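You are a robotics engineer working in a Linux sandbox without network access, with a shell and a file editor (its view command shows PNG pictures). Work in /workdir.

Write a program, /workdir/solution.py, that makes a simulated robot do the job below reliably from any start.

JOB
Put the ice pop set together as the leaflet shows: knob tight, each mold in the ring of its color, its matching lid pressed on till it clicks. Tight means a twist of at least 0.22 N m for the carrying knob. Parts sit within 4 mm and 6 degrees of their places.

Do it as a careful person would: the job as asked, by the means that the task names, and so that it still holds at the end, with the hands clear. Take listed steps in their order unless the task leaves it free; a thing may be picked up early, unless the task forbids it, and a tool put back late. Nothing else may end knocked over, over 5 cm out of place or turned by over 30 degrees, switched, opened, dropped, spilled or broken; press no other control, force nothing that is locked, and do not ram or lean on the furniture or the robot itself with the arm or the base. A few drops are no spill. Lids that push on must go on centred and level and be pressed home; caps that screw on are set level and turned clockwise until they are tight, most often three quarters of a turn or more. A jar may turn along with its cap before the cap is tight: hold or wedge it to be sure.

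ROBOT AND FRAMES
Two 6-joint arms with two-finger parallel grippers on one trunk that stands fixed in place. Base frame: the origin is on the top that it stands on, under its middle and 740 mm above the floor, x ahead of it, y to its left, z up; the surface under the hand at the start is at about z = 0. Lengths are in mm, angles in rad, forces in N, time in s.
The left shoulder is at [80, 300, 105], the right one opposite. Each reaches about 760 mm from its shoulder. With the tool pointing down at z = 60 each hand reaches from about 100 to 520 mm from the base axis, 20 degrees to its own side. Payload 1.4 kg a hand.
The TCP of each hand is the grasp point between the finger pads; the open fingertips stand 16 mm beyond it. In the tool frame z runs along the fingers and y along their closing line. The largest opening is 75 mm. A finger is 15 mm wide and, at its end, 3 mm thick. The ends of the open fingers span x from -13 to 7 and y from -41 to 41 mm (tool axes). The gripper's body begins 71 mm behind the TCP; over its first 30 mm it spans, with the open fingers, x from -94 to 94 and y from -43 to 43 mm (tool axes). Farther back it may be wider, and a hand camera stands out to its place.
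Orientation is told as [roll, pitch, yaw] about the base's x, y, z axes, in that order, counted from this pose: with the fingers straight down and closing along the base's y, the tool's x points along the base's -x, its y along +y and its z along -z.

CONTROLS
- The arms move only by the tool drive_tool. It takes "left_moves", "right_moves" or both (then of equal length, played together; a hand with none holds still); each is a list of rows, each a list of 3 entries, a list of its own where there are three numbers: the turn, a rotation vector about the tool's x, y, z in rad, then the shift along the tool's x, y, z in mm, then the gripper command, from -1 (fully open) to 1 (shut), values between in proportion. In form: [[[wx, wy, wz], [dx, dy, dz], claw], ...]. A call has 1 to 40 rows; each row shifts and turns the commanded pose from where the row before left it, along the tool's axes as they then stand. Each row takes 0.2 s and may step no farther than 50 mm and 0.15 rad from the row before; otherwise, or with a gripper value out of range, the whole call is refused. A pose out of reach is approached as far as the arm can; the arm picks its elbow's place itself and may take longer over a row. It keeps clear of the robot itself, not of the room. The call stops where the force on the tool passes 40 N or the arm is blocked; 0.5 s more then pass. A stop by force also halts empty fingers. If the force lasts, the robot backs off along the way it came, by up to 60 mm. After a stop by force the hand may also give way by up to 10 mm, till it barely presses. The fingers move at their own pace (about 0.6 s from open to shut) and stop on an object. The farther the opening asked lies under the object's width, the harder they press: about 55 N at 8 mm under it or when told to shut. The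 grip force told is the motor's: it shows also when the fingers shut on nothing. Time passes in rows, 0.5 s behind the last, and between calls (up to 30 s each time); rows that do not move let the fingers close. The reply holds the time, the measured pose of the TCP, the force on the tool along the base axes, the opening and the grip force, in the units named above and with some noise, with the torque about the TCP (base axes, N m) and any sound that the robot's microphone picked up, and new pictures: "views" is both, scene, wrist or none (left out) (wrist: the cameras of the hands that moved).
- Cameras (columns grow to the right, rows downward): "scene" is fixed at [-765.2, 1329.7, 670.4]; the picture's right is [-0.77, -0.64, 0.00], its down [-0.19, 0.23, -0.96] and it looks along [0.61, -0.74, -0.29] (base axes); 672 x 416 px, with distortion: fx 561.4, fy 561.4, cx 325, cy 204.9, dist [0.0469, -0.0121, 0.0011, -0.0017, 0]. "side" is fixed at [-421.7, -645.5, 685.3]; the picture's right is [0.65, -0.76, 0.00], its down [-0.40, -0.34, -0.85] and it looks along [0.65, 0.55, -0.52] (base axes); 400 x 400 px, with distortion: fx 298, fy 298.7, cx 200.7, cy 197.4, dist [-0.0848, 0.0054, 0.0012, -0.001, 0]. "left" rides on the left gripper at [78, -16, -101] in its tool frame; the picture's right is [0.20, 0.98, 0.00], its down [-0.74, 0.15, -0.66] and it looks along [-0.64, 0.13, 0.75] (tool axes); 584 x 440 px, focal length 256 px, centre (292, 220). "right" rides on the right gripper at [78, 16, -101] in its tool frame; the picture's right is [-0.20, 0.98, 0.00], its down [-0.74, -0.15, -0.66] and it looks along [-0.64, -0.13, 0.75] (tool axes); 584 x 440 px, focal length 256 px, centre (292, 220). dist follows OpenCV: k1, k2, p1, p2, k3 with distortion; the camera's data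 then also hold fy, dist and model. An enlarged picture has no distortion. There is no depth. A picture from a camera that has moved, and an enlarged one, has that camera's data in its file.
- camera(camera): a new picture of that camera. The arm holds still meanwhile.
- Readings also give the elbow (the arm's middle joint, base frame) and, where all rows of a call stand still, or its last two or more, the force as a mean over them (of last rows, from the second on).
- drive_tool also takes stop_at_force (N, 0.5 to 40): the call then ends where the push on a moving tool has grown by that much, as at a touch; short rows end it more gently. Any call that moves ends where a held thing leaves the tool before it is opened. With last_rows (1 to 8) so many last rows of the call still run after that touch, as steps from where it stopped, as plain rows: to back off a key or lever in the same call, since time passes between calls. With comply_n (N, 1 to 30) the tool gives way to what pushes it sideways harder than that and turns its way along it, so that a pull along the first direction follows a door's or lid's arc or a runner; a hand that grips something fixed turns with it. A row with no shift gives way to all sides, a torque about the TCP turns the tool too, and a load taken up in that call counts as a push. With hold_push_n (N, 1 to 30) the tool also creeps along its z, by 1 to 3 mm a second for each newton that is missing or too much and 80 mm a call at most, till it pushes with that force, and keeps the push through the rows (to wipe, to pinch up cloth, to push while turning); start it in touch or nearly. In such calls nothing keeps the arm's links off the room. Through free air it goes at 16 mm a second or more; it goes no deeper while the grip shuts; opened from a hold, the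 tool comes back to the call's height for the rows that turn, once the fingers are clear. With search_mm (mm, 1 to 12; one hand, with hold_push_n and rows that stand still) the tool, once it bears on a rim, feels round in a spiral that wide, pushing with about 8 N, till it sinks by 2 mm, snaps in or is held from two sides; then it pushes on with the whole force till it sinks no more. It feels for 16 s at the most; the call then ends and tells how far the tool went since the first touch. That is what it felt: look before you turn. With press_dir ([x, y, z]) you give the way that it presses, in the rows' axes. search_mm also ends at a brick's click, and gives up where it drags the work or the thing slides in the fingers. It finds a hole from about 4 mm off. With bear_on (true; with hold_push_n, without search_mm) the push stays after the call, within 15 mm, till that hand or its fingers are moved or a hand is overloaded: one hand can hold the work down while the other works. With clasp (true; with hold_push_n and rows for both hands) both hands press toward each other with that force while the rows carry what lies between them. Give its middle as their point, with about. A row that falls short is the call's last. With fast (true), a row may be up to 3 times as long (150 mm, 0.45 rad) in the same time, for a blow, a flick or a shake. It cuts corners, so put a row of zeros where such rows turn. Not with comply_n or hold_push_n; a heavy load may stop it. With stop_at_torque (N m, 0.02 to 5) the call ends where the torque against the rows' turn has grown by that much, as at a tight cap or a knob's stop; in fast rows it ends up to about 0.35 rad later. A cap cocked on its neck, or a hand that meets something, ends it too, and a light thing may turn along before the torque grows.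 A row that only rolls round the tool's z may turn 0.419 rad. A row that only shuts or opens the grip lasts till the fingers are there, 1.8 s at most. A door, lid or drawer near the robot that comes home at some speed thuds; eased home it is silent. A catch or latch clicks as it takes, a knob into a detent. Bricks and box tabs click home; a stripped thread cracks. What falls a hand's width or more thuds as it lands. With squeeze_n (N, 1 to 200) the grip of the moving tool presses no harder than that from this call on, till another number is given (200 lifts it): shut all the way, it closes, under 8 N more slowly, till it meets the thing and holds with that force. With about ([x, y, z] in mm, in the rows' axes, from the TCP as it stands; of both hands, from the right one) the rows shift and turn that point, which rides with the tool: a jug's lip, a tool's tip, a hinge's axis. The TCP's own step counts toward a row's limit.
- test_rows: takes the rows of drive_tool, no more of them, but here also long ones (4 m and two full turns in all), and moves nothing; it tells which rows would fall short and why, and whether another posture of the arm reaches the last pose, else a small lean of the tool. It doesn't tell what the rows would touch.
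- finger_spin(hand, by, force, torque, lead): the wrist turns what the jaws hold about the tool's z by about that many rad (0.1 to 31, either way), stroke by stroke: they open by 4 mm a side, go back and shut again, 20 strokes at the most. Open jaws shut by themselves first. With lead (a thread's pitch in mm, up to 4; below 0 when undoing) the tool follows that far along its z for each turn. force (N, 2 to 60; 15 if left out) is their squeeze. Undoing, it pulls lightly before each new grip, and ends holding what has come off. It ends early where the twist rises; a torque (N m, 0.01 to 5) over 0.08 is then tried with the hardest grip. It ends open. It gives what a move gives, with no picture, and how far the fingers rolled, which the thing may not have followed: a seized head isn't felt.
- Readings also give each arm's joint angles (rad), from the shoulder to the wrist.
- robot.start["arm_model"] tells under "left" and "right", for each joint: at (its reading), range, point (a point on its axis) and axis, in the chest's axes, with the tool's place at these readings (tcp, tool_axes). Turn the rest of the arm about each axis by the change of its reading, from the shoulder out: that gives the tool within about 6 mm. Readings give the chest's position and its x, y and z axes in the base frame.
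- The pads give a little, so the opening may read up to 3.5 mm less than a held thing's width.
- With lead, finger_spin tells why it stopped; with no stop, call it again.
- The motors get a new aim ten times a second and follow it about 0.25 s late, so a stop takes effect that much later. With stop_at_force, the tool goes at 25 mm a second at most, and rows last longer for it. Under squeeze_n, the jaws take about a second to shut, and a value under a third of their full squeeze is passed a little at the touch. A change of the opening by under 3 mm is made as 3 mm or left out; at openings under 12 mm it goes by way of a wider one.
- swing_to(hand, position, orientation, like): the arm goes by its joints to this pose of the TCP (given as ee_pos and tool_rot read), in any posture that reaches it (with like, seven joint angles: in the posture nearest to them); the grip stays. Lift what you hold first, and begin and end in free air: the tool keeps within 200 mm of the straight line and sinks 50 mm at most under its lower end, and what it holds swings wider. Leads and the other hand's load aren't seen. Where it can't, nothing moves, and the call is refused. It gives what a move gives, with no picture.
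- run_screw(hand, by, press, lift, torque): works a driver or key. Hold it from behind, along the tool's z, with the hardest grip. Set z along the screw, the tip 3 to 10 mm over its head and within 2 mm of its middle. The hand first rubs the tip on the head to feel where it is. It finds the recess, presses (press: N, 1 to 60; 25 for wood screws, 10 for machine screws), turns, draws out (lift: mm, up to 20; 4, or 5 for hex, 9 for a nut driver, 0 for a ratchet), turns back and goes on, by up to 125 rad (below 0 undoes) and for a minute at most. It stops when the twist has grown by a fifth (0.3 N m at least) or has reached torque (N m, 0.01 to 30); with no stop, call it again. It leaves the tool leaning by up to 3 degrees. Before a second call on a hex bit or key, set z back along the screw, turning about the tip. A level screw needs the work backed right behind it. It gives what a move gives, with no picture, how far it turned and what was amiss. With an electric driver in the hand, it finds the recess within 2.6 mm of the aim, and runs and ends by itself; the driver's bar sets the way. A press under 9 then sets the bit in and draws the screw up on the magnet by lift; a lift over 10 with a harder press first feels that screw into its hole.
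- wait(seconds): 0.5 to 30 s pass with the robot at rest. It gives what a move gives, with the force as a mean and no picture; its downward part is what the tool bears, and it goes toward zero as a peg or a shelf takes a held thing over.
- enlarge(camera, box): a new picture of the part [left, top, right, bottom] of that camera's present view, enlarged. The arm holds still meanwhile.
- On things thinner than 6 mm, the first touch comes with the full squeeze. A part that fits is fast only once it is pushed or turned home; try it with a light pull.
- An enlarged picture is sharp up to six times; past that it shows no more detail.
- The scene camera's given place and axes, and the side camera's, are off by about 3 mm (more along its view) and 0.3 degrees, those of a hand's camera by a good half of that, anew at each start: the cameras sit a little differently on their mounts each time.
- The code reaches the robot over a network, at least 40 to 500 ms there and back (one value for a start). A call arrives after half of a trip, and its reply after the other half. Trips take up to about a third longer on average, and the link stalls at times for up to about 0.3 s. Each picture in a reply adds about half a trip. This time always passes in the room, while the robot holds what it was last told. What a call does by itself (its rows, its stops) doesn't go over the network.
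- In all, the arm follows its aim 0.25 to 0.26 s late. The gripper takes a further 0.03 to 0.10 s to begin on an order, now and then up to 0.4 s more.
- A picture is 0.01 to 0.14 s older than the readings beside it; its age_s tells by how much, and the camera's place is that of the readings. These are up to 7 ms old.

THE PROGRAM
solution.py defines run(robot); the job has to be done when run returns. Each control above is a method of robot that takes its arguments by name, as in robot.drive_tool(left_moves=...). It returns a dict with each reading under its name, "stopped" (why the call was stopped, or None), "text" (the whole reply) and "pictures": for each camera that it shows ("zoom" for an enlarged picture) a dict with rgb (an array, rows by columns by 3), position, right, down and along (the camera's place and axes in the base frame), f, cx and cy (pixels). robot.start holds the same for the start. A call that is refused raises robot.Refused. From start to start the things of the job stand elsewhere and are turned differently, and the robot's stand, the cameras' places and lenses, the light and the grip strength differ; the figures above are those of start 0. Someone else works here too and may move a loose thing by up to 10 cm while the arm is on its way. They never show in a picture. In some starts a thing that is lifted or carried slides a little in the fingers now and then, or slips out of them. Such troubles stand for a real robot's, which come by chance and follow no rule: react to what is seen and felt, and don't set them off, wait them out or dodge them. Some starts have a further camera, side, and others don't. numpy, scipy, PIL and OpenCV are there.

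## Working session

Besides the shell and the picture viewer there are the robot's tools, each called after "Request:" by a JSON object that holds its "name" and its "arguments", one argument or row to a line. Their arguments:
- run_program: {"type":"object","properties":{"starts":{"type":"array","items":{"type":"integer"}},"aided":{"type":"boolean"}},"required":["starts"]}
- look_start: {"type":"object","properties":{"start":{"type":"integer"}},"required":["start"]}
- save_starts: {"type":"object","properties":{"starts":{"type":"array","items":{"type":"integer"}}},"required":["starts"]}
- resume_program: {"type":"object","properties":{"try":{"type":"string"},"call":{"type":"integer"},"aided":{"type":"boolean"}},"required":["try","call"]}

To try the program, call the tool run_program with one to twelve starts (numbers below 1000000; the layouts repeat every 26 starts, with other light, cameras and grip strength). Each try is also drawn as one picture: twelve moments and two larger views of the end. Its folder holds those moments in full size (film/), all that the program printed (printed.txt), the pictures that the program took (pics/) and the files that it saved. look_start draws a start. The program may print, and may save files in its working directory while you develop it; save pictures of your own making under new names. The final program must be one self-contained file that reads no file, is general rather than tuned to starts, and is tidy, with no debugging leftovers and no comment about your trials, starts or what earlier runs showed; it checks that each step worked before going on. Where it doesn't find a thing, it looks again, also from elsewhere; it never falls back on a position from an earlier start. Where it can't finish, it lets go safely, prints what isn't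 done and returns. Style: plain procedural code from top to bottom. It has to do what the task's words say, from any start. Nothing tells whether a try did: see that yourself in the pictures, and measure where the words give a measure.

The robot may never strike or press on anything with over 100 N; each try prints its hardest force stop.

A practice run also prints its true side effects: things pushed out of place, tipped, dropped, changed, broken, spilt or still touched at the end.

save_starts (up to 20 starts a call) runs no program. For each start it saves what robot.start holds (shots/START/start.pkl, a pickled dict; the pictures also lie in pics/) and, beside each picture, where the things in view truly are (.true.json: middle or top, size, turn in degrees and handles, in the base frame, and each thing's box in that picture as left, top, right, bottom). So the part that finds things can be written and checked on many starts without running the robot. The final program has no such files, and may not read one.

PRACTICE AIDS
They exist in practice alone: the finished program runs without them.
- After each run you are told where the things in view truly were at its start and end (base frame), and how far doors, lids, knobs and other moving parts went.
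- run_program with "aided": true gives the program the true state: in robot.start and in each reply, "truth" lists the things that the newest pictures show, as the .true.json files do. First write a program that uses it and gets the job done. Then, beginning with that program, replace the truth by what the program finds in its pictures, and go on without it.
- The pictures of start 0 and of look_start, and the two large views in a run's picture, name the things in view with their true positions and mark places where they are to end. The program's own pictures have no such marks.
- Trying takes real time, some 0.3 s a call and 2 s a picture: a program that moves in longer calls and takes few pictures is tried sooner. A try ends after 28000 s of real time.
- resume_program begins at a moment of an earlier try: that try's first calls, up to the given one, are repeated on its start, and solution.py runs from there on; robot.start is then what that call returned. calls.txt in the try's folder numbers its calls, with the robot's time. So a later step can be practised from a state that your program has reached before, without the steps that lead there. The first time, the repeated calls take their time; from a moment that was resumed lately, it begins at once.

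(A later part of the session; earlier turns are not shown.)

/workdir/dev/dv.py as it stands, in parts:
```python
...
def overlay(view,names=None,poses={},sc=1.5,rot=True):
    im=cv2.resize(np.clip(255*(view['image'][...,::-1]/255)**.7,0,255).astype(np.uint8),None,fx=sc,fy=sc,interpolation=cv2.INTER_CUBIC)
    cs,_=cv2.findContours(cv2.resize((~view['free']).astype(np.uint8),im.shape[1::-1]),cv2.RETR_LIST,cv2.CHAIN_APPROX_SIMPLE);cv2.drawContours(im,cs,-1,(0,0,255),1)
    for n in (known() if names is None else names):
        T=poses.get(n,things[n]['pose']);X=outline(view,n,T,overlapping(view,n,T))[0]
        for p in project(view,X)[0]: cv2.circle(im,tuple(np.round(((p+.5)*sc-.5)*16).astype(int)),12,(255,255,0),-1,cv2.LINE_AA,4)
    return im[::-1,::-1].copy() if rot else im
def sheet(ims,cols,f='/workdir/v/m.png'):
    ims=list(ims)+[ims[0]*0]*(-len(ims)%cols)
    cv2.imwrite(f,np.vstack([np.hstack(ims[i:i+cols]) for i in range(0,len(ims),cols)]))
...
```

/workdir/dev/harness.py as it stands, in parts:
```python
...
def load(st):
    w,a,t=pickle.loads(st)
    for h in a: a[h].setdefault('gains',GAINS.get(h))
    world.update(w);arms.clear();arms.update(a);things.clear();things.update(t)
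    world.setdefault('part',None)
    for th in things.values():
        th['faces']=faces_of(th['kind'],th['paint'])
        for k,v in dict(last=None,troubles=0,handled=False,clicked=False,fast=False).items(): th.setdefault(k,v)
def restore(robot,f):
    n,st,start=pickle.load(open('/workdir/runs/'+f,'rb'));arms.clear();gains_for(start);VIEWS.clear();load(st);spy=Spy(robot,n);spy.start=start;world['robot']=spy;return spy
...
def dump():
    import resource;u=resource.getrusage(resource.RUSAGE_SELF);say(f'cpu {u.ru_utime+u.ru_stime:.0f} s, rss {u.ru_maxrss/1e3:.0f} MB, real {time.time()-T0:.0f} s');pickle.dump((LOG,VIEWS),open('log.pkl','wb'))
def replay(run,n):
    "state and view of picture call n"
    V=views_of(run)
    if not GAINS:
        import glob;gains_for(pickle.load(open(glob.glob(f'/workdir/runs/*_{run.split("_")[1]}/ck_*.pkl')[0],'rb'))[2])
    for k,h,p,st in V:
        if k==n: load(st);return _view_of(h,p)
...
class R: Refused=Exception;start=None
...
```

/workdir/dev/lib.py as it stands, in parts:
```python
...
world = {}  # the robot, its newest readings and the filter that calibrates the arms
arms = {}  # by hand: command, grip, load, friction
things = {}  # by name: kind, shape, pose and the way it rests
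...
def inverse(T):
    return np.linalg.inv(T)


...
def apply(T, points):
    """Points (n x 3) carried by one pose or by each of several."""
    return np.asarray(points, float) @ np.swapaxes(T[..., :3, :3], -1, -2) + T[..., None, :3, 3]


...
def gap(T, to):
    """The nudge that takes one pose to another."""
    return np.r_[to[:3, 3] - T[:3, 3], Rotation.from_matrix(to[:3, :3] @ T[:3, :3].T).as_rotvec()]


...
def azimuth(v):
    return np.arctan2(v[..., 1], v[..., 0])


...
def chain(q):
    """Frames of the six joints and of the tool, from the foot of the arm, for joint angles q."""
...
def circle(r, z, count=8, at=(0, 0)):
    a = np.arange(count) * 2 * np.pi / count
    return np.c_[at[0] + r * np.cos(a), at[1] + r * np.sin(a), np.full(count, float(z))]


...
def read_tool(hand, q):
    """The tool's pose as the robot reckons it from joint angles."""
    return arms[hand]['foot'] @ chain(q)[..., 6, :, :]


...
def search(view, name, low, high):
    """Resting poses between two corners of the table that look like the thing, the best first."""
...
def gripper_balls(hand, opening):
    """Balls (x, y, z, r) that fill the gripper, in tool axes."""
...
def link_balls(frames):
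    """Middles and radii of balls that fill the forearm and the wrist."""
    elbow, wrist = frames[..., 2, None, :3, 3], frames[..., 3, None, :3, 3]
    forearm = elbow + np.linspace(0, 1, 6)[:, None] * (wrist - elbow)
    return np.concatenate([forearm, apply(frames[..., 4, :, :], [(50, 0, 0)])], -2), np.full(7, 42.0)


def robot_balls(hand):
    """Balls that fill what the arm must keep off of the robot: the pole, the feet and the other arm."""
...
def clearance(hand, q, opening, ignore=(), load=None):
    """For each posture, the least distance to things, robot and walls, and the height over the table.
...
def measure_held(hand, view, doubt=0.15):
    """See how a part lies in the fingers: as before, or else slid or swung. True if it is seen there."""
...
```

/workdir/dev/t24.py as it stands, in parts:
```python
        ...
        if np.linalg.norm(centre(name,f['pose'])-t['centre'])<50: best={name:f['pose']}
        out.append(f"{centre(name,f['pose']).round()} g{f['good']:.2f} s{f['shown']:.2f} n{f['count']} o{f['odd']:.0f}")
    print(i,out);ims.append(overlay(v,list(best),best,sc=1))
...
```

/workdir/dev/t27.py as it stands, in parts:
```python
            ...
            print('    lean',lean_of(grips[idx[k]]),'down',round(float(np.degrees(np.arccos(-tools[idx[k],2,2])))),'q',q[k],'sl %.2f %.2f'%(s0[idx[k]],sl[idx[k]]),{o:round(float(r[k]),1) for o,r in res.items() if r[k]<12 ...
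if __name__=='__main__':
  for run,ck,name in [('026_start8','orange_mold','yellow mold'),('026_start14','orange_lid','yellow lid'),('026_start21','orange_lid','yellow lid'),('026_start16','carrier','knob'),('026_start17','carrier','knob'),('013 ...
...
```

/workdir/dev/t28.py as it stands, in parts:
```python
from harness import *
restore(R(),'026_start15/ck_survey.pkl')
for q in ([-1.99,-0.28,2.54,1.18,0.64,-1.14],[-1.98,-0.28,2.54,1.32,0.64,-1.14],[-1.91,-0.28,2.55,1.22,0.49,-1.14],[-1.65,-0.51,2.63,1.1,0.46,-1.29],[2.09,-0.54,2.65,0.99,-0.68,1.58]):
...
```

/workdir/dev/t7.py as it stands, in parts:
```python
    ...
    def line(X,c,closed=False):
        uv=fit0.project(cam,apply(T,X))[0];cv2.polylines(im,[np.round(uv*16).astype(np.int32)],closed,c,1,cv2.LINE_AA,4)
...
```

```bash
cd /workdir/dev && cat > t29.py <<'E'
from harness import *
import collections
restore(R(),'026_start15/ck_survey.pkl');world['errors'][:]=0;world['bounds']=np.array([(-900,-1200),(1200,1200)],float)
for t in things.values(): t['pose']=None
D=[]
for run in('027_start15','027_start4'):
    out,feet=pickle.load(open(f'/workdir/runs/{run}/oracle.pkl','rb'));print(feet['left'][:3,3],feet['right'][:3,3])
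    for hand,path,claw,rep in out: D.append((hand,path,claw,rep['text'],feet))
if __name__=='__main__':
    c=collections.Counter(re.sub(r'[\d.]+','#',d[3])[:150] for d in D)
    for k,v in c.most_common(8): print(v,k)
    print([d[3] for d in D if 'body' in d[3]][:3])
E
OMP_NUM_THREADS=1 python t29.py
```

```text
[ 60. 300. 105.] [  60. -300.  105.]
[ 60. 300. 105.] [  60. -300.  105.]
700 every row is in reach
22 left hand would fall short: row #, #, #, #, #, #, #, #, #, #, #, # (row #: the arm would meet the robot's body; short by # mm and # rad; no clear post
21 left hand would fall short: row #, #, # (row #: the arm would meet the robot's body; short by # mm and # rad; no clear posture reaches the last pose f
20 right hand would fall short: row #, #, #, #, #, #, #, #, #, #, #, #, # (row #: the arm would meet the robot's body; short by # mm and # rad; no clear 
19 left hand would fall short: row #, #, #, #, #, #, #, #, #, #, #, #, # (row #: the arm would meet the robot's body; short by # mm and # rad; no clear p
19 right hand would fall short: row #, #, #, #, #, #, #, #, #, #, #, #, #, #, #, #, # (row #: the arm would meet the robot's body; short by # mm and # ra
18 right hand would fall short: row #, #, #, #, #, #, #, #, #, #, #, #, #, #, #, # (row #: the arm would meet the robot's body; short by # mm and # rad; 
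18 right hand would fall short: row #, #, #, #, #, #, #, #, #, #, # (row #: the arm would meet the robot's body; short by # mm and # rad; no clear postur
["right hand would fall short: row 16, 17, 18, 19, 20, 21, 22, 23, 24, 25, 26, 27, 28, 29 (row 16: the arm would meet the robot's body; short by 7.0 mm and 0.0 rad; no clear posture reaches the last pose from here)", "left hand would fall short: row 13, 14, 15, 16, 17, 18, 19, 20, 21, 22, 23, 24, 25, 26, 27, 28, 29, 30, 31, 32, 33, 34, 35, 36, 37, 38 (row 13: the arm would meet the robot's body; short by 13.0 mm and 0.105 rad; no clear posture reaches the last pose from here; it does with the tool turned by [0.192, 0.157, 0.07] rad about the base axes)", "right hand would fall short: row 31, 32, 33, 34, 35, 36, 37, 38 (row 31: the arm would meet the robot's body; short by 3.0 mm and 0.0 rad; no clear posture reaches the last pose from here; it does with the tool turned by [-0.035, 0.175, 0.192] rad about the base axes)"]
```

```bash
cd /workdir/dev && cat > t30.py <<'E'
from t29 import *
import collections
B=[];Fq=[];why=collections.Counter()
for hand,path,claw,text,feet in D:
    m=re.search(r'\(row (\d+): ([^;]*); short by ([\d.]+) mm and ([\d.]+) rad',text);op=(1-claw)*37.5
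    s=np.array([1,1,1,1,1,1]) if hand=='left' else np.array([-1,1,1,1,-1,-1])
    k=len(path)+1
    if m:
        k=int(m[1]);why[m[2]]+=1
        if 'body' in m[2] and k>1:
            T=read_tool(hand,path[k-2:k]);step=np.linalg.norm(T[1,:3,3]-T[0,:3,3]);f=np.clip(1-float(m[3])/step,0,1)
            if step<25: B.append((hand,path[k-2]+f*(path[k-1]-path[k-2]),op))
    Fq+=[(hand,q,op) for q in path[10:k-1]]
print(why,len(B),len(Fq));pickle.dump((B,Fq),open('/tmp/orc.pkl','wb'))
def cloud(hand,q,op):
    F=arms[hand]['foot']@chain(q);b=gripper_balls(hand,op);l,s=link_balls(F)
    P=np.vstack([np.c_[apply(F[6],b[:,:3]),b[:,3]],np.c_[l,s]])
    if hand=='right': P[:,1]*=-1
    return P
r=np.array([clearance(h,q[None],op)[0][0] for h,q,op in B]);print('boundary room',np.percentile(r,[0,10,25,50,75,90,100]))
rf=np.array([clearance(h,q[None],op)[0][0] for h,q,op in Fq[::10]]);print('free room',np.percentile(rf,[0,.1,1,5,10,25]))
xs=np.arange(-200,300,4.);ys=np.arange(-480,520,4.);ims=[]
A=np.vstack([cloud(*f) for f in Fq[::2]])
for z in (10,40,70,100,130,160,200,250):
    im=np.zeros((250,500,3),np.uint8)
    for x,y,zz,rr in A[np.abs(A[:,2]-z)<A[:,3]]:
        cv2.circle(im,(int((520-y)/2*16),int((300-x)/2*16)),int(np.sqrt(rr*rr-(zz-z)**2)/2*16),(200,200,200),-1,8,4)
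    for x,y,zz,rr in robot_balls('left'):
        if abs(zz-z)<rr: cv2.circle(im,(int((520-y)/2*16),int((300-x)/2*16)),int(np.sqrt(rr*rr-(zz-z)**2)/2*16),(0,0,255),1,8,4)
    for x in(-100,0,100,200): cv2.line(im,(0,(300-x)//2),(500,(300-x)//2),(255,100,0))
    cv2.putText(im,f'z={z}',(3,14),0,.5,(0,255,0));ims.append(im)
sheet(ims,2)
E
OMP_NUM_THREADS=1 python t30.py
```

```text
[ 60. 300. 105.] [  60. -300.  105.]
[ 60. 300. 105.] [  60. -300.  105.]
Counter({"the arm would meet the robot's body": 681, 'the arm would meet the other arm': 19}) 475 23167
boundary room [-21.7   -7.86  -2.01   7.5   19.53  25.    25.  ]
free room [-15.45 -13.05  -7.22   3.65   9.49  23.69]
```

View /workdir/v/m.png

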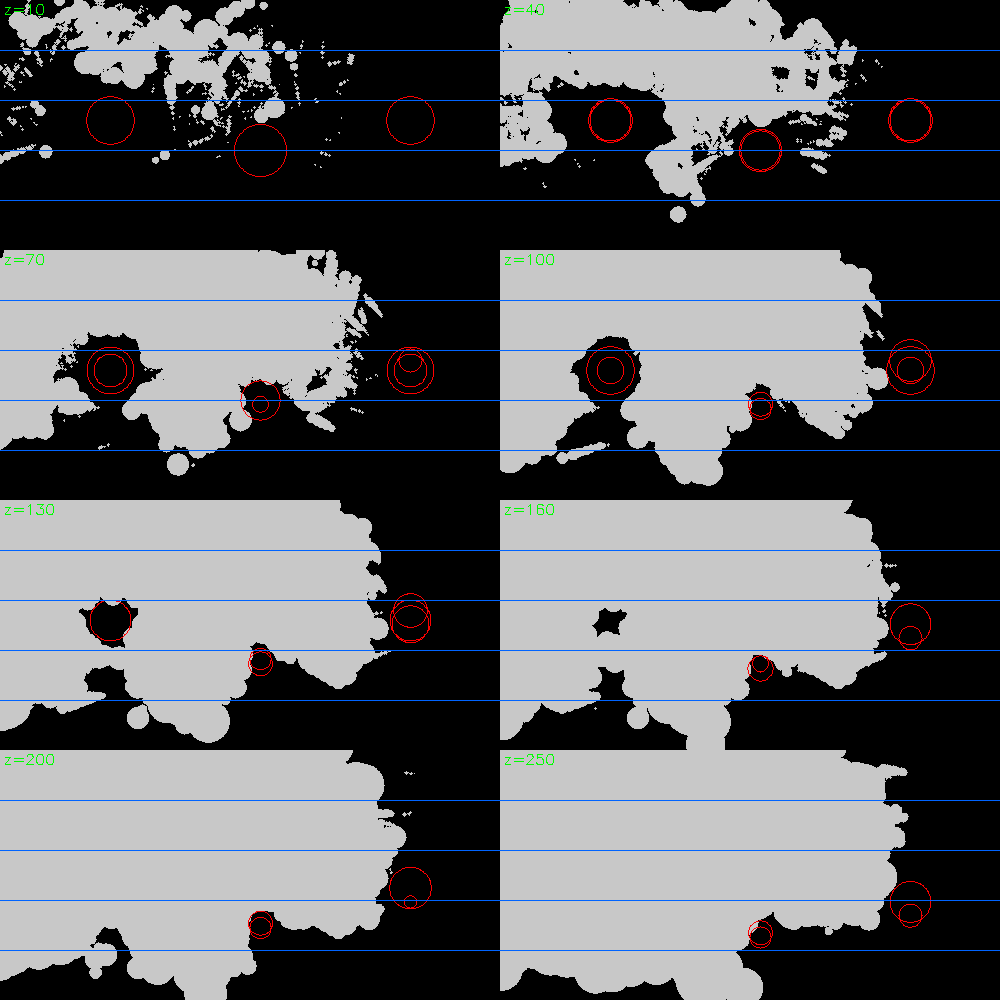

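```bash
cd /workdir/dev && cat > t31.py <<'E'
from t29 import *
B,Fq=pickle.load(open('/tmp/orc.pkl','rb'))
# carve in the TOOL frame: where is the own foot's axis (z 0..120) / pole axis relative to the tool, in free vs boundary postures
def local(hand,q,pts):
    F=arms[hand]['foot']@chain(q);L=apply(inverse(F[6]),pts)
    if hand=='right': L[:,1]*=-1
    return L
rows=[]
for h,q,op in B:
    room=clearance(h,q[None],op)[0][0];F=arms[h]['foot']@chain(q);b=gripper_balls(h,op);P=apply(F[6],b[:,:3]);f=arms[h]['foot'][:2,3]
    d=np.hypot(*(P[:,:2]-f).T)-b[:,3]+np.maximum(P[:,2]-130,0);k=d.argmin()
    pole=np.array([(-0.38*z,0,70+z) for z in range(-60,500,10)]);pole[:6,0]=0
    dp=np.linalg.norm(P[:,None]-pole,axis=-1).min(1)-b[:,3];kp=dp.argmin()
    l,s=link_balls(F);dl=np.linalg.norm(l[:,None]-pole,axis=-1).min()
    rows.append((room,d[k],P[k,2],np.degrees(azimuth(P[k,:2]-f))*(1 if h=='left' else -1),*b[k,:3],dp[kp],P[kp,2],*b[kp,:3],dl,op,np.degrees(q[0])*(1 if h=='left' else -1)))
rows=np.array(rows);own=rows[:,1]<rows[:,7]+25
print('own',own.sum(),np.percentile(rows[own,1],[0,10,50,90,100]))
np.set_printoptions(precision=0,linewidth=200)
a=rows[own];a=a[np.argsort(-a[:,1])];print(a[::8][:,[0,1,2,3,4,5,6,13,14]])
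a=rows[~own];a=a[np.argsort(-a[:,0])];print(len(a));print(a[::6][:,[0,7,8,9,10,11,12,13,14]])
E
OMP_NUM_THREADS=1 python t31.py
```

```text
[ 60. 300. 105.] [  60. -300.  105.]
[ 60. 300. 105.] [  60. -300.  105.]
own 297 [ 38.43  55.76  73.29  99.9  118.19]
[[  25.  118.  117.   70.  -11.  -28.  -81.   38.  100.]
 [  25.  106.  181.  -59.  -80.   28.  -81.    0.  -54.]
 [  25.  102.  131.  102.    3.   -4.   -6.    0.   97.]
 [  25.  101.  127.  121.  -36.   -9.  -36.    0.  129.]
 [  25.   98.   76.   71.  -69.  -50.  -60.   75.   63.]
 [ -12.   96.   60.  101.    5.   -2.   14.    0.  101.]
 [ -13.   93.  199. -128.   87.   18. -111.   75. -122.]
 [  23.   89.  146.  102.  -80.  -28.  -81.    0.  122.]
 [  -8.   88.  166.  -24.   87.  -19. -112.   38.  -29.]
 [  25.   86.   82.   58.  -69.   50.  -60.   75.   93.]
 [  19.   85.  147.   53.  -80.  -28.  -81.   38.   68.]
 [  20.   84.  176.   32.  -69.   50.  -60.   75.  -15.]
 [  25.   83.  130.  -26.  -57.   28.  -81.    0.   -5.]
 [  18.   81.  123.  -76.  -44.    0. -140.    0.  -87.]
 [ -14.   80.  133.   94.   -2.   27.  -36.   38.  102.]
 [  -5.   79.  189.   95.   87.   18. -111.   75.   22.]
 [  20.   78.  131.  106.    1.  -24.  -15.   38.   94.]
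 [  18.   76.  135.   88.  -69.   50.  -60.   75.   67.]
 [ -16.   74.  213.  -72.   87.  -19. -112.    0.  145.]
 [  -3.   72.  173.  180.   87.   18. -111.    0.   66.]
 [  -4.   70.  157.  -73.   87.   18. -111.    0.  -83.]
 [   8.   69.  158.   61.  -69.  -50.  -60.   75.   65.]
 [ -10.   67.   59.   76.    5.  -20.   14.   38.   53.]
 [ -10.   67.  187.   57.   87.  -19. -112.   75.   46.]
 [  -2.   66.  163.   74.   87.  -19. -112.    0.   53.]
 [  13.   64.   83. -149.   87.   18. -111.   38.  -97.]
 [  -5.   63.  147.  -96.   87.  -19. -112.   38. -105.]
 [   7.   62.  129. -124.    0.  -44.  -25.   75. -102.]
 [   9.   61.  129.  -16.   87.  -19. -112.   75.  -72.]
 [   5.   61.  130.   14.   -3.   48.  -48.   75.  -17.]
 [   1.   59.  135. -126.   87.  -19. -112.    0. -107.]
 [  -1.   59.  160.  -91.   87.   18. -111.   75.  -57.]
 [  -1.   57.  125.  -31.   87.  -19. -112.   75.  -46.]
 [  -3.   56.  160.   69.   87.   18. -111.   75.   22.]
 [  -3.   54.  147.    4.   87.  -19. -112.   75.   53.]
 [  -0.   52.  121.  162.   87.  -19. -112.   38. -128.]
 [  -8.   49.  148.   34.   87.   18. -111.   75.   90.]
 [ -15.   38.  142.   -6.   87.   18. -111.    0.   67.]]
178
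[[  25.   68.  165.  -11.   28.  -81.  117.    0. -127.]
 [  25.   58.  330.  -80.  -28.  -81.  133.   38. -100.]
 [  25.   64.  157.   87.   18. -111.  174.   75.  -82.]
 [  24.   56.  262.  -57.  -28.  -81.  125.    0.  -96.]
 [  22.   54.  280.  -11.   28.  -81.  115.    0. -101.]
 [  20.   52.  155.  -69.   31.  -60.  151.   38.  -85.]
 [  18.   57.  124.   -5.   31.  -60.  157.   38.  -86.]
 [  17.   49.  132.  -80.   28.  -81.  143.    0.  -90.]
 [  16.   58.   97.  -11.  -28.  -81.  158.    0.  -81.]
 [  15.   46.  331.  -80.   28.  -81.   99.   38. -124.]
 [  14.   45.  317.  -69.   50.  -60.  106.   75. -116.]
 [  13.   45.  141.   -3.  -29.  -48.  128.   38.  -90.]
 [  11.   42.  243.  -69.   50.  -60.  136.   75.  -97.]
 [  10.   44.  102.   -7.  -20.   14.  185.   38.  -79.]
 [   9.   41.  304.  -69.  -50.  -60.  124.   75. -103.]
 [   8.   77.   57.   87.  -19. -112.  121.   75.  -90.]
 [   7.   39.  280.  -80.   28.  -81.   97.    0. -112.]
 [   5.   36.  120.  -80.  -28.  -81.   79.   38.  -96.]
 [   5.   37.  193.  -80.  -28.  -81.  100.    0. -111.]
 [   4.   42.  228.  -80.    0.  -81.   78.   75. -106.]
 [   3.   33.   93.    5.  -39.   14.  137.   75. -136.]
 [   2.   76.  117.  -80.   28.  -81.   76.   38. -110.]
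 [   1.   33.  202.  -69.  -50.  -60.  174.   75.  -85.]
 [   1.   33.  133.  -80.   28.  -81.  138.    0.  -90.]
 [  -1.   30.  142.  -36.  -46.  -36.  147.   75.  -88.]
 [  -3.   29.  197.   -7.   39.   14.  172.   75.  -88.]
 [  -4.   31.  123.  -80.    0.  -81.   70.    0.  -98.]
 [  -8.   24.  193.   87.  -19. -112.  127.    0.  -90.]
 [ -11.   20.  282.   87.  -19. -112.  163.   75.  -92.]
 [ -18.   14.  255.   87.  -19. -112.  147.    0.  -95.]]
```

```bash
cd /workdir && ls runs/010*/pics | head -20; python - <<'E'
import cv2,glob,numpy as np
f=sorted(glob.glob('/workdir/runs/010*/pics/*.png'));print(len(f))
a=[cv2.resize(cv2.imread(x),(584,440)) for x in f[3:7]]
b=[cv2.imread('/workdir/runs/026_start15/film/'+x) for x in ('06_165s.png','08_243s.png')];print(b[0].shape)
b=[cv2.resize(x[:,x.shape[1]//4:][:, :int(x.shape[0]*1.33)],(584,440)) for x in b]
im=np.vstack([np.hstack(a[:2]),np.hstack(a[2:]),np.hstack(b)]);cv2.imwrite('/workdir/v/m.png',(255*(im/255)**.65).astype(np.uint8))
E
```

```text
000_left.json
000_left.png
000_right.json
000_right.png
000_scene.json
000_scene.png
000_side.json
000_side.png
007_zoom.json
007_zoom.png
010_zoom.json
010_zoom.png
013_zoom.json
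013_zoom.png
017_zoom.json
017_zoom.png
021_zoom.json
021_zoom.png
024_zoom.json
024_zoom.png
11
(400, 640, 3)
```

View /workdir/v/m.png

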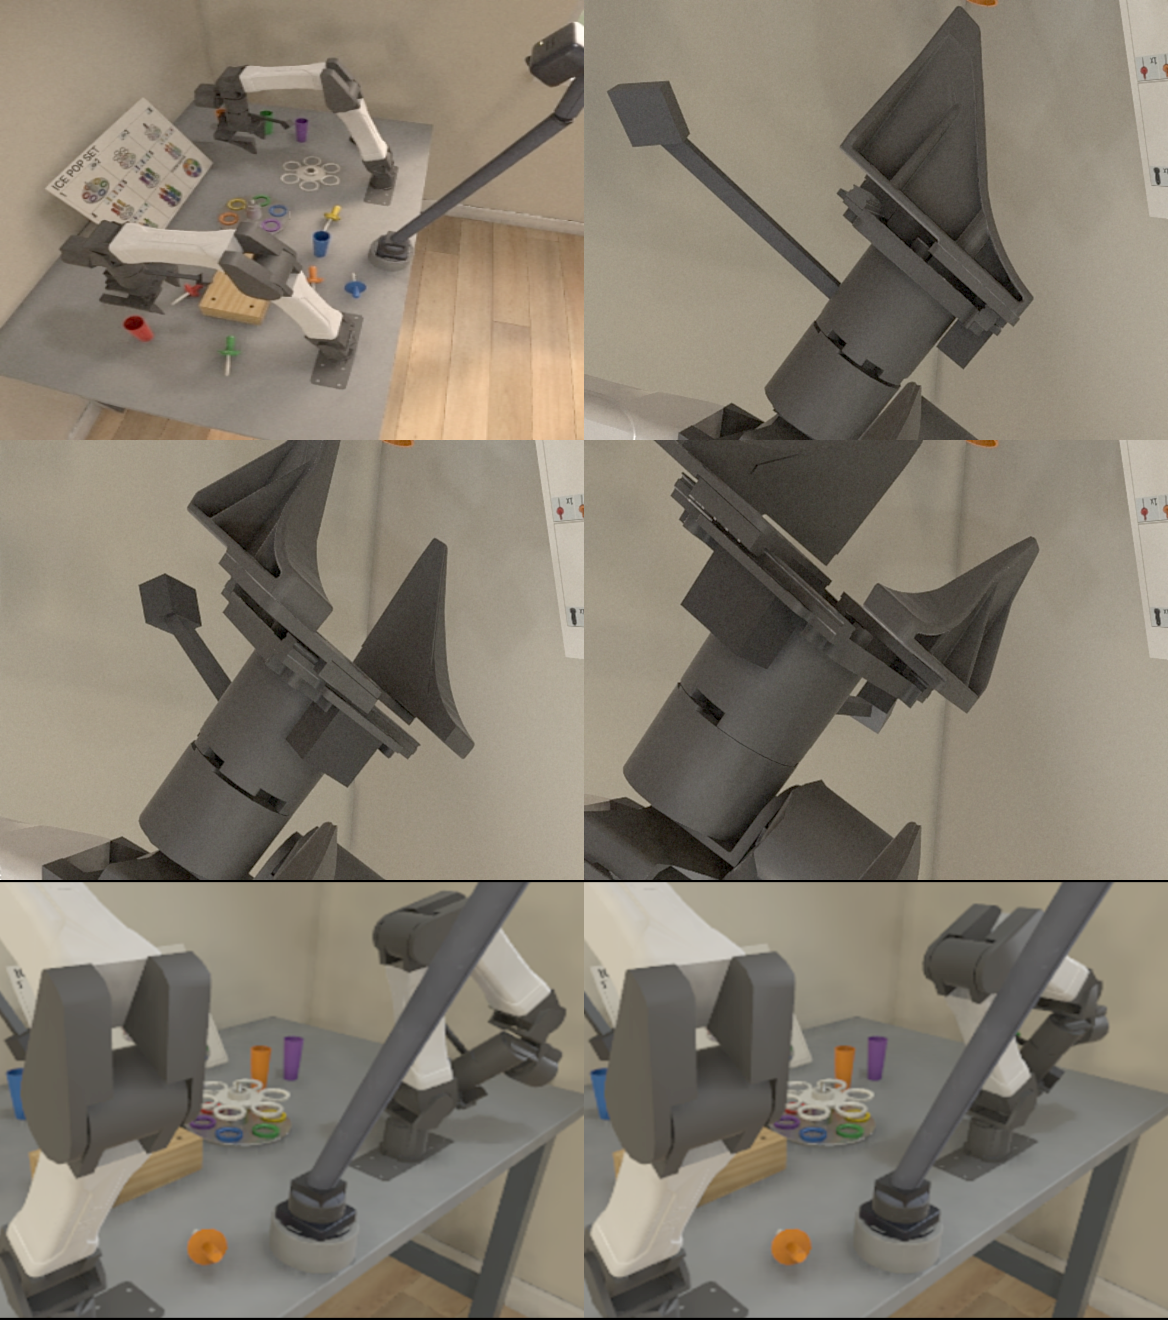

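```bash
cd /workdir/dev && cat > t32.py <<'E'
from t29 import *
from scipy.optimize import least_squares
B,Fq=pickle.load(open('/tmp/orc.pkl','rb'))
def prep(S):
    P=[];Fs=[]
    for h,q,op in S:
        F=arms[h]['foot']@chain(q);b=gripper_balls(h,op);l,s=link_balls(F);x=np.vstack([np.c_[apply(F[6],b[:,:3]),b[:,3]],np.c_[l,s]]);f=F[:4,:3,3].copy()
        if h=='right': x[:,1]*=-1;f[:,1]*=-1
        P.append(x);Fs.append(f)
    return np.array(P),np.array(Fs)
PB,FB=prep(B);PF,FF=prep(Fq[::3]);nb=PB.shape[1]-7
def seg(P,a,b):
    d=b-a;o=P[...,:3]-a;s=np.clip((o*d).sum(-1)/(d*d).sum(-1),0,1);return np.linalg.norm(o-s[...,None]*d,axis=-1)-P[...,3]
def parts(p,P,F):
    hx,hy,top,rs,ru,rf,rp,rb,cam,palm=p;P=P.copy();P[:,nb-6,3]+=cam;P[:,nb-21:nb-9,3]+=palm
    e=np.abs(np.stack([P[...,0]-60,np.abs(P[...,1])-300,P[...,2]],-1))-(hx,hy,top)
    box=(np.linalg.norm(np.maximum(e,0),axis=-1)+np.minimum(e.max(-1),0)-P[...,3]).min(1)
    sh=(np.linalg.norm(P[:,:nb,:3]-F[:,1,None],axis=-1)-P[:,:nb,3]).min(1)-rs
    up=seg(P[:,:nb],F[:,1,None],F[:,2,None]).min(1)-ru
    fo=seg(P[:,:nb],F[:,2,None],F[:,2,None]+.6*(F[:,3,None]-F[:,2,None])).min(1)-rf
    pole=seg(P,np.array([0,0,70.]),np.array([-190,0,570.])).min(1)-rp
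    pb=seg(P,np.array([0,0,0.]),np.array([0,0,45.])).min(1)-rb
    return np.array([box,sh,up,fo,pole,pb])
p0=np.array([45,100,67,48,48,48,32,50,0,0.])
keep=parts(p0,PF,FF).min(0)<25;PF,FF=PF[keep],FF[keep]
def res(p): return np.r_[parts(p,PB,FB).min(0),.4*np.minimum(parts(p,PF,FF).min(0),0),.1*(p-p0)]
r=least_squares(res,p0,loss='soft_l1',f_scale=4);print(r.x);d=parts(r.x,PB,FB);k=d.argmin(0)
for i,n in enumerate('box shoulder upper fore pole polebase'.split()):
    if (k==i).any(): print(n,(k==i).sum(),np.percentile(d[i,k==i],[0,10,50,90,97,100]))
print('free',np.percentile(parts(r.x,PF,FF).min(0),[0,1,5,10]))
E
OMP_NUM_THREADS=1 python t32.py
```

```text
[ 60. 300. 105.] [  60. -300.  105.]
[ 60. 300. 105.] [  60. -300.  105.]
[ 38.21 105.3   60.03  48.    49.29  82.64  31.44  55.84 -11.87  10.97]
box 57 [-13.14  -4.01  -0.17   5.15   9.95  26.01]
upper 190 [-18.34  -8.69   0.7    5.98   8.35  19.42]
fore 96 [-2.45 -1.91  0.02 10.4  16.07 25.07]
pole 95 [-15.66  -9.42   0.78  12.31  15.44  19.64]
polebase 37 [-24.08  -9.19   2.92  13.95  23.54  24.57]
free [-17.77  -8.11  -2.69  -1.86]
```

```bash
cd /workdir/dev && cat >> t32.py <<'E'
p=r.x.copy();p[5]=48;d=parts(p,PB,FB);m=d.min(0);np.set_printoptions(precision=2)
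for i in np.argsort(-m)[:130:4]:
    h,q,op=B[i];s=np.array([1,1,1,1,1,1]) if h=='left' else np.array([-1,1,1,1,-1,-1]);print(h[0],q*s,op,d[:,i].round().astype(int))
E
OMP_NUM_THREADS=1 python t32.py | tail -33
```

```text
l [-1.33  0.64  1.38  1.11 -0.59  1.66] 0.0 [ 40 297 194  55  85  77]
l [ 1.5  -0.41  2.52  0.95  0.28  1.3 ] 0.0 [ 26  37  35  62 189 278]
l [-1.26 -0.11  2.21  1.18 -0.66  1.54] 0.0 [78 89 87 51 24 27]
l [ 1.49 -0.49  2.48  1.17 -0.45 -1.7 ] 0.0 [ 28  23  22  51 169 258]
l [-1.49 -0.67  2.51  1.08 -0.3  -1.43] 37.5 [22 21 19 56 73 76]
r [-1.45 -0.    1.89  1.31 -0.15  1.17] 0.0 [142 147 126  43  17  26]
l [-1.38  0.2   2.01  1.48 -0.64  0.68] 37.5 [ 91 111  85  33  16  16]
r [-1.94 -0.54  2.4   1.3   0.43  1.75] 37.5 [15 26 25 44 65 84]
l [ 1.12 -0.6   2.52  1.14 -0.14 -1.71] 0.0 [ 25  16  15  53 133 235]
r [-1.44 -0.    1.88  0.95 -0.52 -1.06] 0.0 [163 188 180  62  14  27]
l [-1.67 -0.05  1.66  1.49 -0.07  0.42] 0.0 [150 161  96  33  14  82]
r [-1.24 -0.3   2.65  0.03 -0.52 -0.59] 37.5 [ 60 115 114  89  35  13]
r [-1.4  -0.11  2.25  0.46 -0.31 -0.68] 37.5 [100 136 135  80  19  13]
l [ 0.11 -0.57  2.36  1.45 -0.27  1.56] 37.5 [ 66  16  13  35 215 213]
l [ 1.98 -0.53  2.36  1.39 -0.45 -1.39] 37.5 [ 12  16  15  39 200 265]
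r [-2.3  -0.39  2.48  1.26  0.39 -1.12] 0.0 [24 14 12 46 81 89]
r [-1.75 -0.46  2.53  0.78  0.06 -1.91] 37.5 [41 61 60 69 32 12]
r [-1.82 -0.31  1.98  1.14  0.19  0.6 ] 0.0 [143 130 113  52  12  57]
l [ 0.12 -0.56  2.39  1.47  0.62 -1.17] 37.5 [ 69  13  11  34 215 289]
l [-1.56  0.34  1.61  1.28  0.   -0.55] 37.5 [113 174 110  45  12  11]
l [-1.62 -0.07  2.15  0.97  0.32  0.68] 37.5 [100 114 112  61  11  14]
r [-1.69 -0.33  1.96  1.07  0.02 -0.23] 75.0 [154  99  74  56  10  62]
l [-0.59 -0.67  2.48  1.21 -0.28  1.65] 37.5 [ 36  11  10  49 144 130]
r [-1.9  -0.19  1.82  1.47  0.3   1.53] 0.0 [141 145 119  34   9  75]
l [-2.21 -0.23  2.31  1.01  0.62 -1.45] 0.0 [76 92 91 59  9 26]
r [-1.48  0.29  1.81  1.14 -0.01 -0.23] 37.5 [120 129  89  52  18   8]
l [-0.43 -0.72  2.52  1.12 -0.08  1.13] 37.5 [ 39   9   8  53 147 152]
l [-1.63 -0.5   2.43  0.66 -0.07  0.22] 0.0 [68 46 44 74 13  8]
l [-0.09 -0.23  2.48  1.48 -0.75  0.75] 0.0 [ 51   9   7  34 155 139]
r [-1.57  0.43  1.58  1.32  0.25 -1.15] 0.0 [ 97 219 168  43   7  16]
r [-0.88 -0.01  2.24  1.33  0.03 -0.35] 0.0 [ 41  46   7  42 145 127]
l [-1.44  0.24  1.79  0.98 -0.6  -1.68] 37.5 [100 231 196  61   6   8]
l [-1.62  0.11  1.8   1.2   0.26  0.41] 0.0 [150 142 110  49   6  34]
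```

```bash
cd /workdir/dev && sed -i 's/b=gripper_balls(h,op);l,s=link_balls(F);x=/b=gripper_balls(h,75);l,s=link_balls(F);x=/' t32.py && OMP_NUM_THREADS=1 python t32.py | sed -n 3,20p
```

```text
[ 37.84 107.27  59.79  48.    49.75  48.    32.27  48.85 -12.38   7.05]
box 73 [-9.83 -2.95 -0.91  4.56  7.85  9.84]
upper 233 [-14.88  -6.18   0.3    5.6    7.51   9.92]
pole 134 [-14.38  -7.2    0.58   7.11   9.98  13.15]
polebase 35 [-14.3   -5.49   1.37   4.53   6.6    7.09]
free [-12.77  -6.57  -1.66   0.84]
r [-1.54  0.04  1.59  1.39 -0.25 -0.77] 75.0 [169 178 116  39  13  74]
r [-1.57  0.43  1.58  1.32  0.25 -1.15] 0.0 [ 94 210 169  43  10  24]
r [-0.27 -0.89  2.35  1.47  0.4  -1.94] 75.0 [ 99  17   9  34 255 268]
r [-0.82 -0.59  2.39  1.49  0.68 -1.32] 0.0 [ 84  13   8  33 212 228]
l [-1.8  -0.18  1.58  1.48 -0.08  0.08] 75.0 [180 171  72  33   8 129]
r [-2.41 -0.8   2.4   1.47  0.9   1.25] 0.0 [ 66   9   8  35 108 112]
l [-1.91 -0.28  1.89  1.37  0.17 -1.09] 0.0 [122 123 110  40   7  91]
l [-1.56  0.25  1.42  1.35 -0.53 -1.7 ] 0.0 [121 252 178  41   7  51]
r [-1.67  0.32  1.51  1.42  0.39 -0.86] 75.0 [143 208 134  37   7  60]
l [-1.46 -0.71  2.47  1.05  0.43  0.51] 37.5 [ 50   9   7  57 115 114]
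r [ 0.68 -0.53  2.48  1.48  0.87 -1.09] 0.0 [ 59   8   6  34 164 277]
l [-1.29 -0.85  2.36  1.41  0.24 -1.84] 75.0 [ 87  10   6  37 155 167]
```

```bash
cd /workdir && grep -h -B3 -A2 "isn't seen\|missed the carrier" runs/026_start{7,18,19,20,25}/log.txt | cut -c1-130; cat dev/ze.py | head -30
```

```text
 511    869    force [15.3, 20.6, 22.7, 25.2]
 511    869 == checkpoint yellow_lid
 511    869 green lid [146. -85.  18.] tilt 71 v6 right lean 53 
 521    887 !! the green lid isn't seen in the fingers
 531    908    lose green lid [ 205. -386.   17.] tilt 72 v1
 531    908      glance: no green lid [ 203. -373.   18.] tilt 71 v1
--
 606   1062    force [11.4, 16.5, 20.0, 21.4]
 606   1062 == checkpoint blue_lid
 606   1062 purple lid [161. -75.  18.] tilt 71 v27 right lean 53 
 614   1078 !! the purple lid isn't seen in the fingers
 624   1098 purple lid [ 224. -363.   18.] tilt 71 v2 right lean 53 
 632   1108    held 14.4 [-0.53  0.05 -0.43 -0.    0.   -0.  ]
--
  62    142    study carrier right [ 103. -594.    9.] tilt 0 v1
  64    145    study carrier right [ 104. -593.    9.] tilt 0 v2
  64    145 carrier [ 104. -593.    9.] tilt 0 v2 right lean 23 
  72    158 !! the carrier isn't seen in the fingers
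  75    165      glance: no carrier [ 327. -587.   74.] tilt 0 v3
  81    175    lose carrier [ 330. -586.   10.] tilt 0 v1
--
  36     76 survey [   0.   -775.    756.54  440.  ] {}
  36     76 == checkpoint survey
  36     76 carrier [ 250. -430.    9.] tilt 0 v4 right lean 15 
  44     87 !! the carrier isn't seen in the fingers
  47     90      glance: no carrier [ 271. -483.   77.] tilt 0 v5
  53     99    lose carrier [ 269. -486.    9.] tilt 0 v1
--
  86    148    study carrier right [ 274. -489.    9.] tilt 0 v1
  88    151    study carrier right [ 274. -488.    9.] tilt 0 v2
  88    151 carrier [ 274. -488.    9.] tilt 0 v2 right lean 45 
  98    166 !! the carrier isn't seen in the fingers
 101    171      glance: no carrier [ 409. -645.   71.] tilt 0 v3
 107    180    lose carrier [ 412. -646.   11.] tilt 1 v1
--
 126    212    study carrier right [ 412. -649.    9.] tilt 0 v1
 128    214    study carrier right [ 412. -649.    9.] tilt 0 v2
 128    214 carrier [ 412. -649.    9.] tilt 0 v2 right lean 45 
 136    227 !! the carrier isn't seen in the fingers
 139    230      glance: no carrier [ 408. -643.   69.] tilt 1 v3
 145    238    lose carrier [ 411. -646.    9.] tilt 0 v1
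--
  32     53 survey [   0. -725.  700.  485.] {}
  32     53 == checkpoint survey
  32     53 carrier [ 173. -502.    9.] tilt 0 v5 right lean 15 
  38     76 !! the fingers missed the carrier
  42     84    lose carrier [ 173. -502.    9.] tilt 0 v0
  42     84    study carrier right [ 247. -555.    9.] tilt 0 v1
  44     87    study carrier right [ 248. -554.    9.] tilt 0 v2
  44     87 carrier [ 248. -554.    9.] tilt 0 v2 right lean 23 
  52     99 !! the carrier isn't seen in the fingers
  55    103      glance: no carrier [ 330. -534.   74.] tilt 0 v3
  61    112    lose carrier [ 331. -536.    9.] tilt 0 v1
--
 501    930    force [1.5, 4.6, 9.5, 12.9]
 501    930 == checkpoint orange_lid
 501    930 yellow lid [129.  22.  18.] tilt 71 v7 right lean 75 via [ 227. -374.   18.] tilt 71
 511    955 !! the yellow lid isn't seen in the fingers
 515    968      glance: no yellow lid [ 309. -415.   85.] tilt 72 v8
 521    976 yellow lid [ 306. -416.   17.] tilt 71 v2 right lean 53 
"zoom on the edge fit of a thing: ze.py run call name [call name...]"
from harness import *
run=sys.argv[1];ims=[]
for n,name in zip(sys.argv[2::2],sys.argv[3::2]):
    v=replay(run,int(n));name=name.replace('_',' ');T=things[name]['pose']
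    f=fit_outline(v,name,T,spread_in(v,name,T));print(name,{k:f[k] for k in('good','shown','count','odd')},gap(T,f['pose']))
    uvh=project(v,hull_points(name))[0];c=(uvh.min(0)+uvh.max(0))/2;half=np.ptp(uvh,axis=0).max()/2+15;sc=380/half
    M=np.array([[-sc,0,380+sc*c[0]],[0,-sc,380+sc*c[1]]]);im=cv2.warpAffine(np.clip(255*(v['image'][...,::-1]/255)**.7,0,255).astype(np.uint8),M,(760,760),flags=cv2.INTER_CUBIC)
    to=lambda p:tuple(np.round(M@np.r_[p,1]).astype(int))
    for P,col in((T,(255,255,255)),(f['pose'],(255,255,0))):
        X,N,pa,_=outline(v,name,P,overlapping(v,name,T));uv=project(v,X)[0]
        for p in uv: cv2.circle(im,to(p),1,col,-1)
    m,fo=seek_edges(v,uv,N,pa,5)
    for p,nn,mm,ff in zip(uv,N,m,fo): cv2.circle(im,to(p+nn*mm*ff),3,(0,255,0) if ff else (0,0,255),1)
    ims.append(im)
sheet(ims,min(2,len(ims)))
```

```bash
cd /workdir/dev && cat > hv.py <<'E'
"held views: hv.py run:call ..."
from harness import *
ims=[]
for a in sys.argv[1:]:
    run,n=a.split(':');v=replay(run,int(n));h=v['hand'];name=arms[h]['holds'];_f=lib.fit_outline;out=[]
    def spy(view,name,start,spread):
        f=_f(view,name,start,spread);out.append(f"g{f['good']:.2f} s{f['shown']:.2f} n{f['count']} o{f['odd']:.0f}");return f
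    before=things[name]['pose'];lib.fit_outline=spy;ok=measure_held(h,v,1);lib.fit_outline=_f;print(a,name,ok,arms[h]['opening'],out,gap(before,things[name]['pose']))
    im=cv2.resize(overlay(v,[name],sc=1),(584,440));cv2.putText(im,a,(3,14),0,.5,(0,255,255));ims.append(im)
sheet(ims,min(2,len(ims)))
E
OMP_NUM_THREADS=1 python hv.py 026_start7:521 026_start18:614 026_start19:72 026_start20:44 026_start25:52 026_start25:511
```

```text
026_start7:521 green lid False 14.2 ['g0.59 s0.73 n84 o1', 'g0.59 s0.73 n84 o1', 'g0.17 s0.79 n41 o1', 'g0.21 s0.72 n45 o2', 'g0.57 s0.73 n82 o5', 'g0.53 s0.71 n71 o3', 'g0.07 s0.78 n22 o0', 'g0.50 s0.75 n54 o3', 'g0.29 s0.68 n46 o4'] [0. 0. 0. 0. 0. 0.]
026_start18:614 purple lid False 14.4 ['g0.53 s0.75 n84 o0', 'g0.53 s0.75 n84 o0', 'g0.18 s0.81 n43 o1', 'g0.14 s0.71 n40 o0', 'g0.54 s0.75 n85 o4', 'g0.50 s0.74 n73 o4', 'g0.09 s0.80 n24 o0', 'g0.42 s0.75 n48 o4', 'g0.26 s0.70 n37 o2'] [0. 0. 0. 0. 0. 0.]
026_start19:72 carrier False 33.8 ['g0.07 s0.80 n20 o1', 'g0.07 s0.80 n20 o1', 'g0.05 s0.82 n16 o0', 'g0.07 s0.77 n20 o0', 'g0.09 s0.84 n24 o0', 'g0.11 s0.74 n30 o2', 'g0.07 s0.82 n20 o0', 'g0.05 s0.92 n15 o0', 'g0.11 s0.74 n31 o1'] [0. 0. 0. 0. 0. 0.]
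026_start20:44 carrier False 33.8 ['g0.07 s0.80 n20 o1', 'g0.07 s0.80 n20 o1', 'g0.09 s0.79 n24 o2', 'g0.07 s0.75 n17 o0', 'g0.12 s0.81 n33 o1', 'g0.05 s0.73 n13 o0', 'g0.03 s0.79 n9 o0', 'g0.06 s0.88 n16 o0', 'g0.05 s0.68 n11 o1'] [0. 0. 0. 0. 0. 0.]
026_start25:52 carrier False 33.9 ['g0.07 s0.80 n21 o0', 'g0.07 s0.80 n21 o0', 'g0.05 s0.80 n15 o0', 'g0.06 s0.76 n17 o0', 'g0.12 s0.84 n35 o0', 'g0.13 s0.73 n35 o2', 'g0.07 s0.80 n20 o0', 'g0.07 s0.93 n20 o0', 'g0.09 s0.73 n24 o1'] [0. 0. 0. 0. 0. 0.]
026_start25:511 yellow lid False 14.3 ['g0.00 s0.00 n0 o0', 'g0.00 s0.00 n0 o0', 'g0.00 s0.00 n0 o0', 'g0.00 s0.00 n0 o0', 'g0.00 s0.00 n0 o0', 'g0.00 s0.00 n0 o0', 'g0.00 s0.00 n0 o0', 'g0.15 s0.30 n4 o1', 'g0.00 s0.00 n0 o0'] [0. 0. 0. 0. 0. 0.]
```

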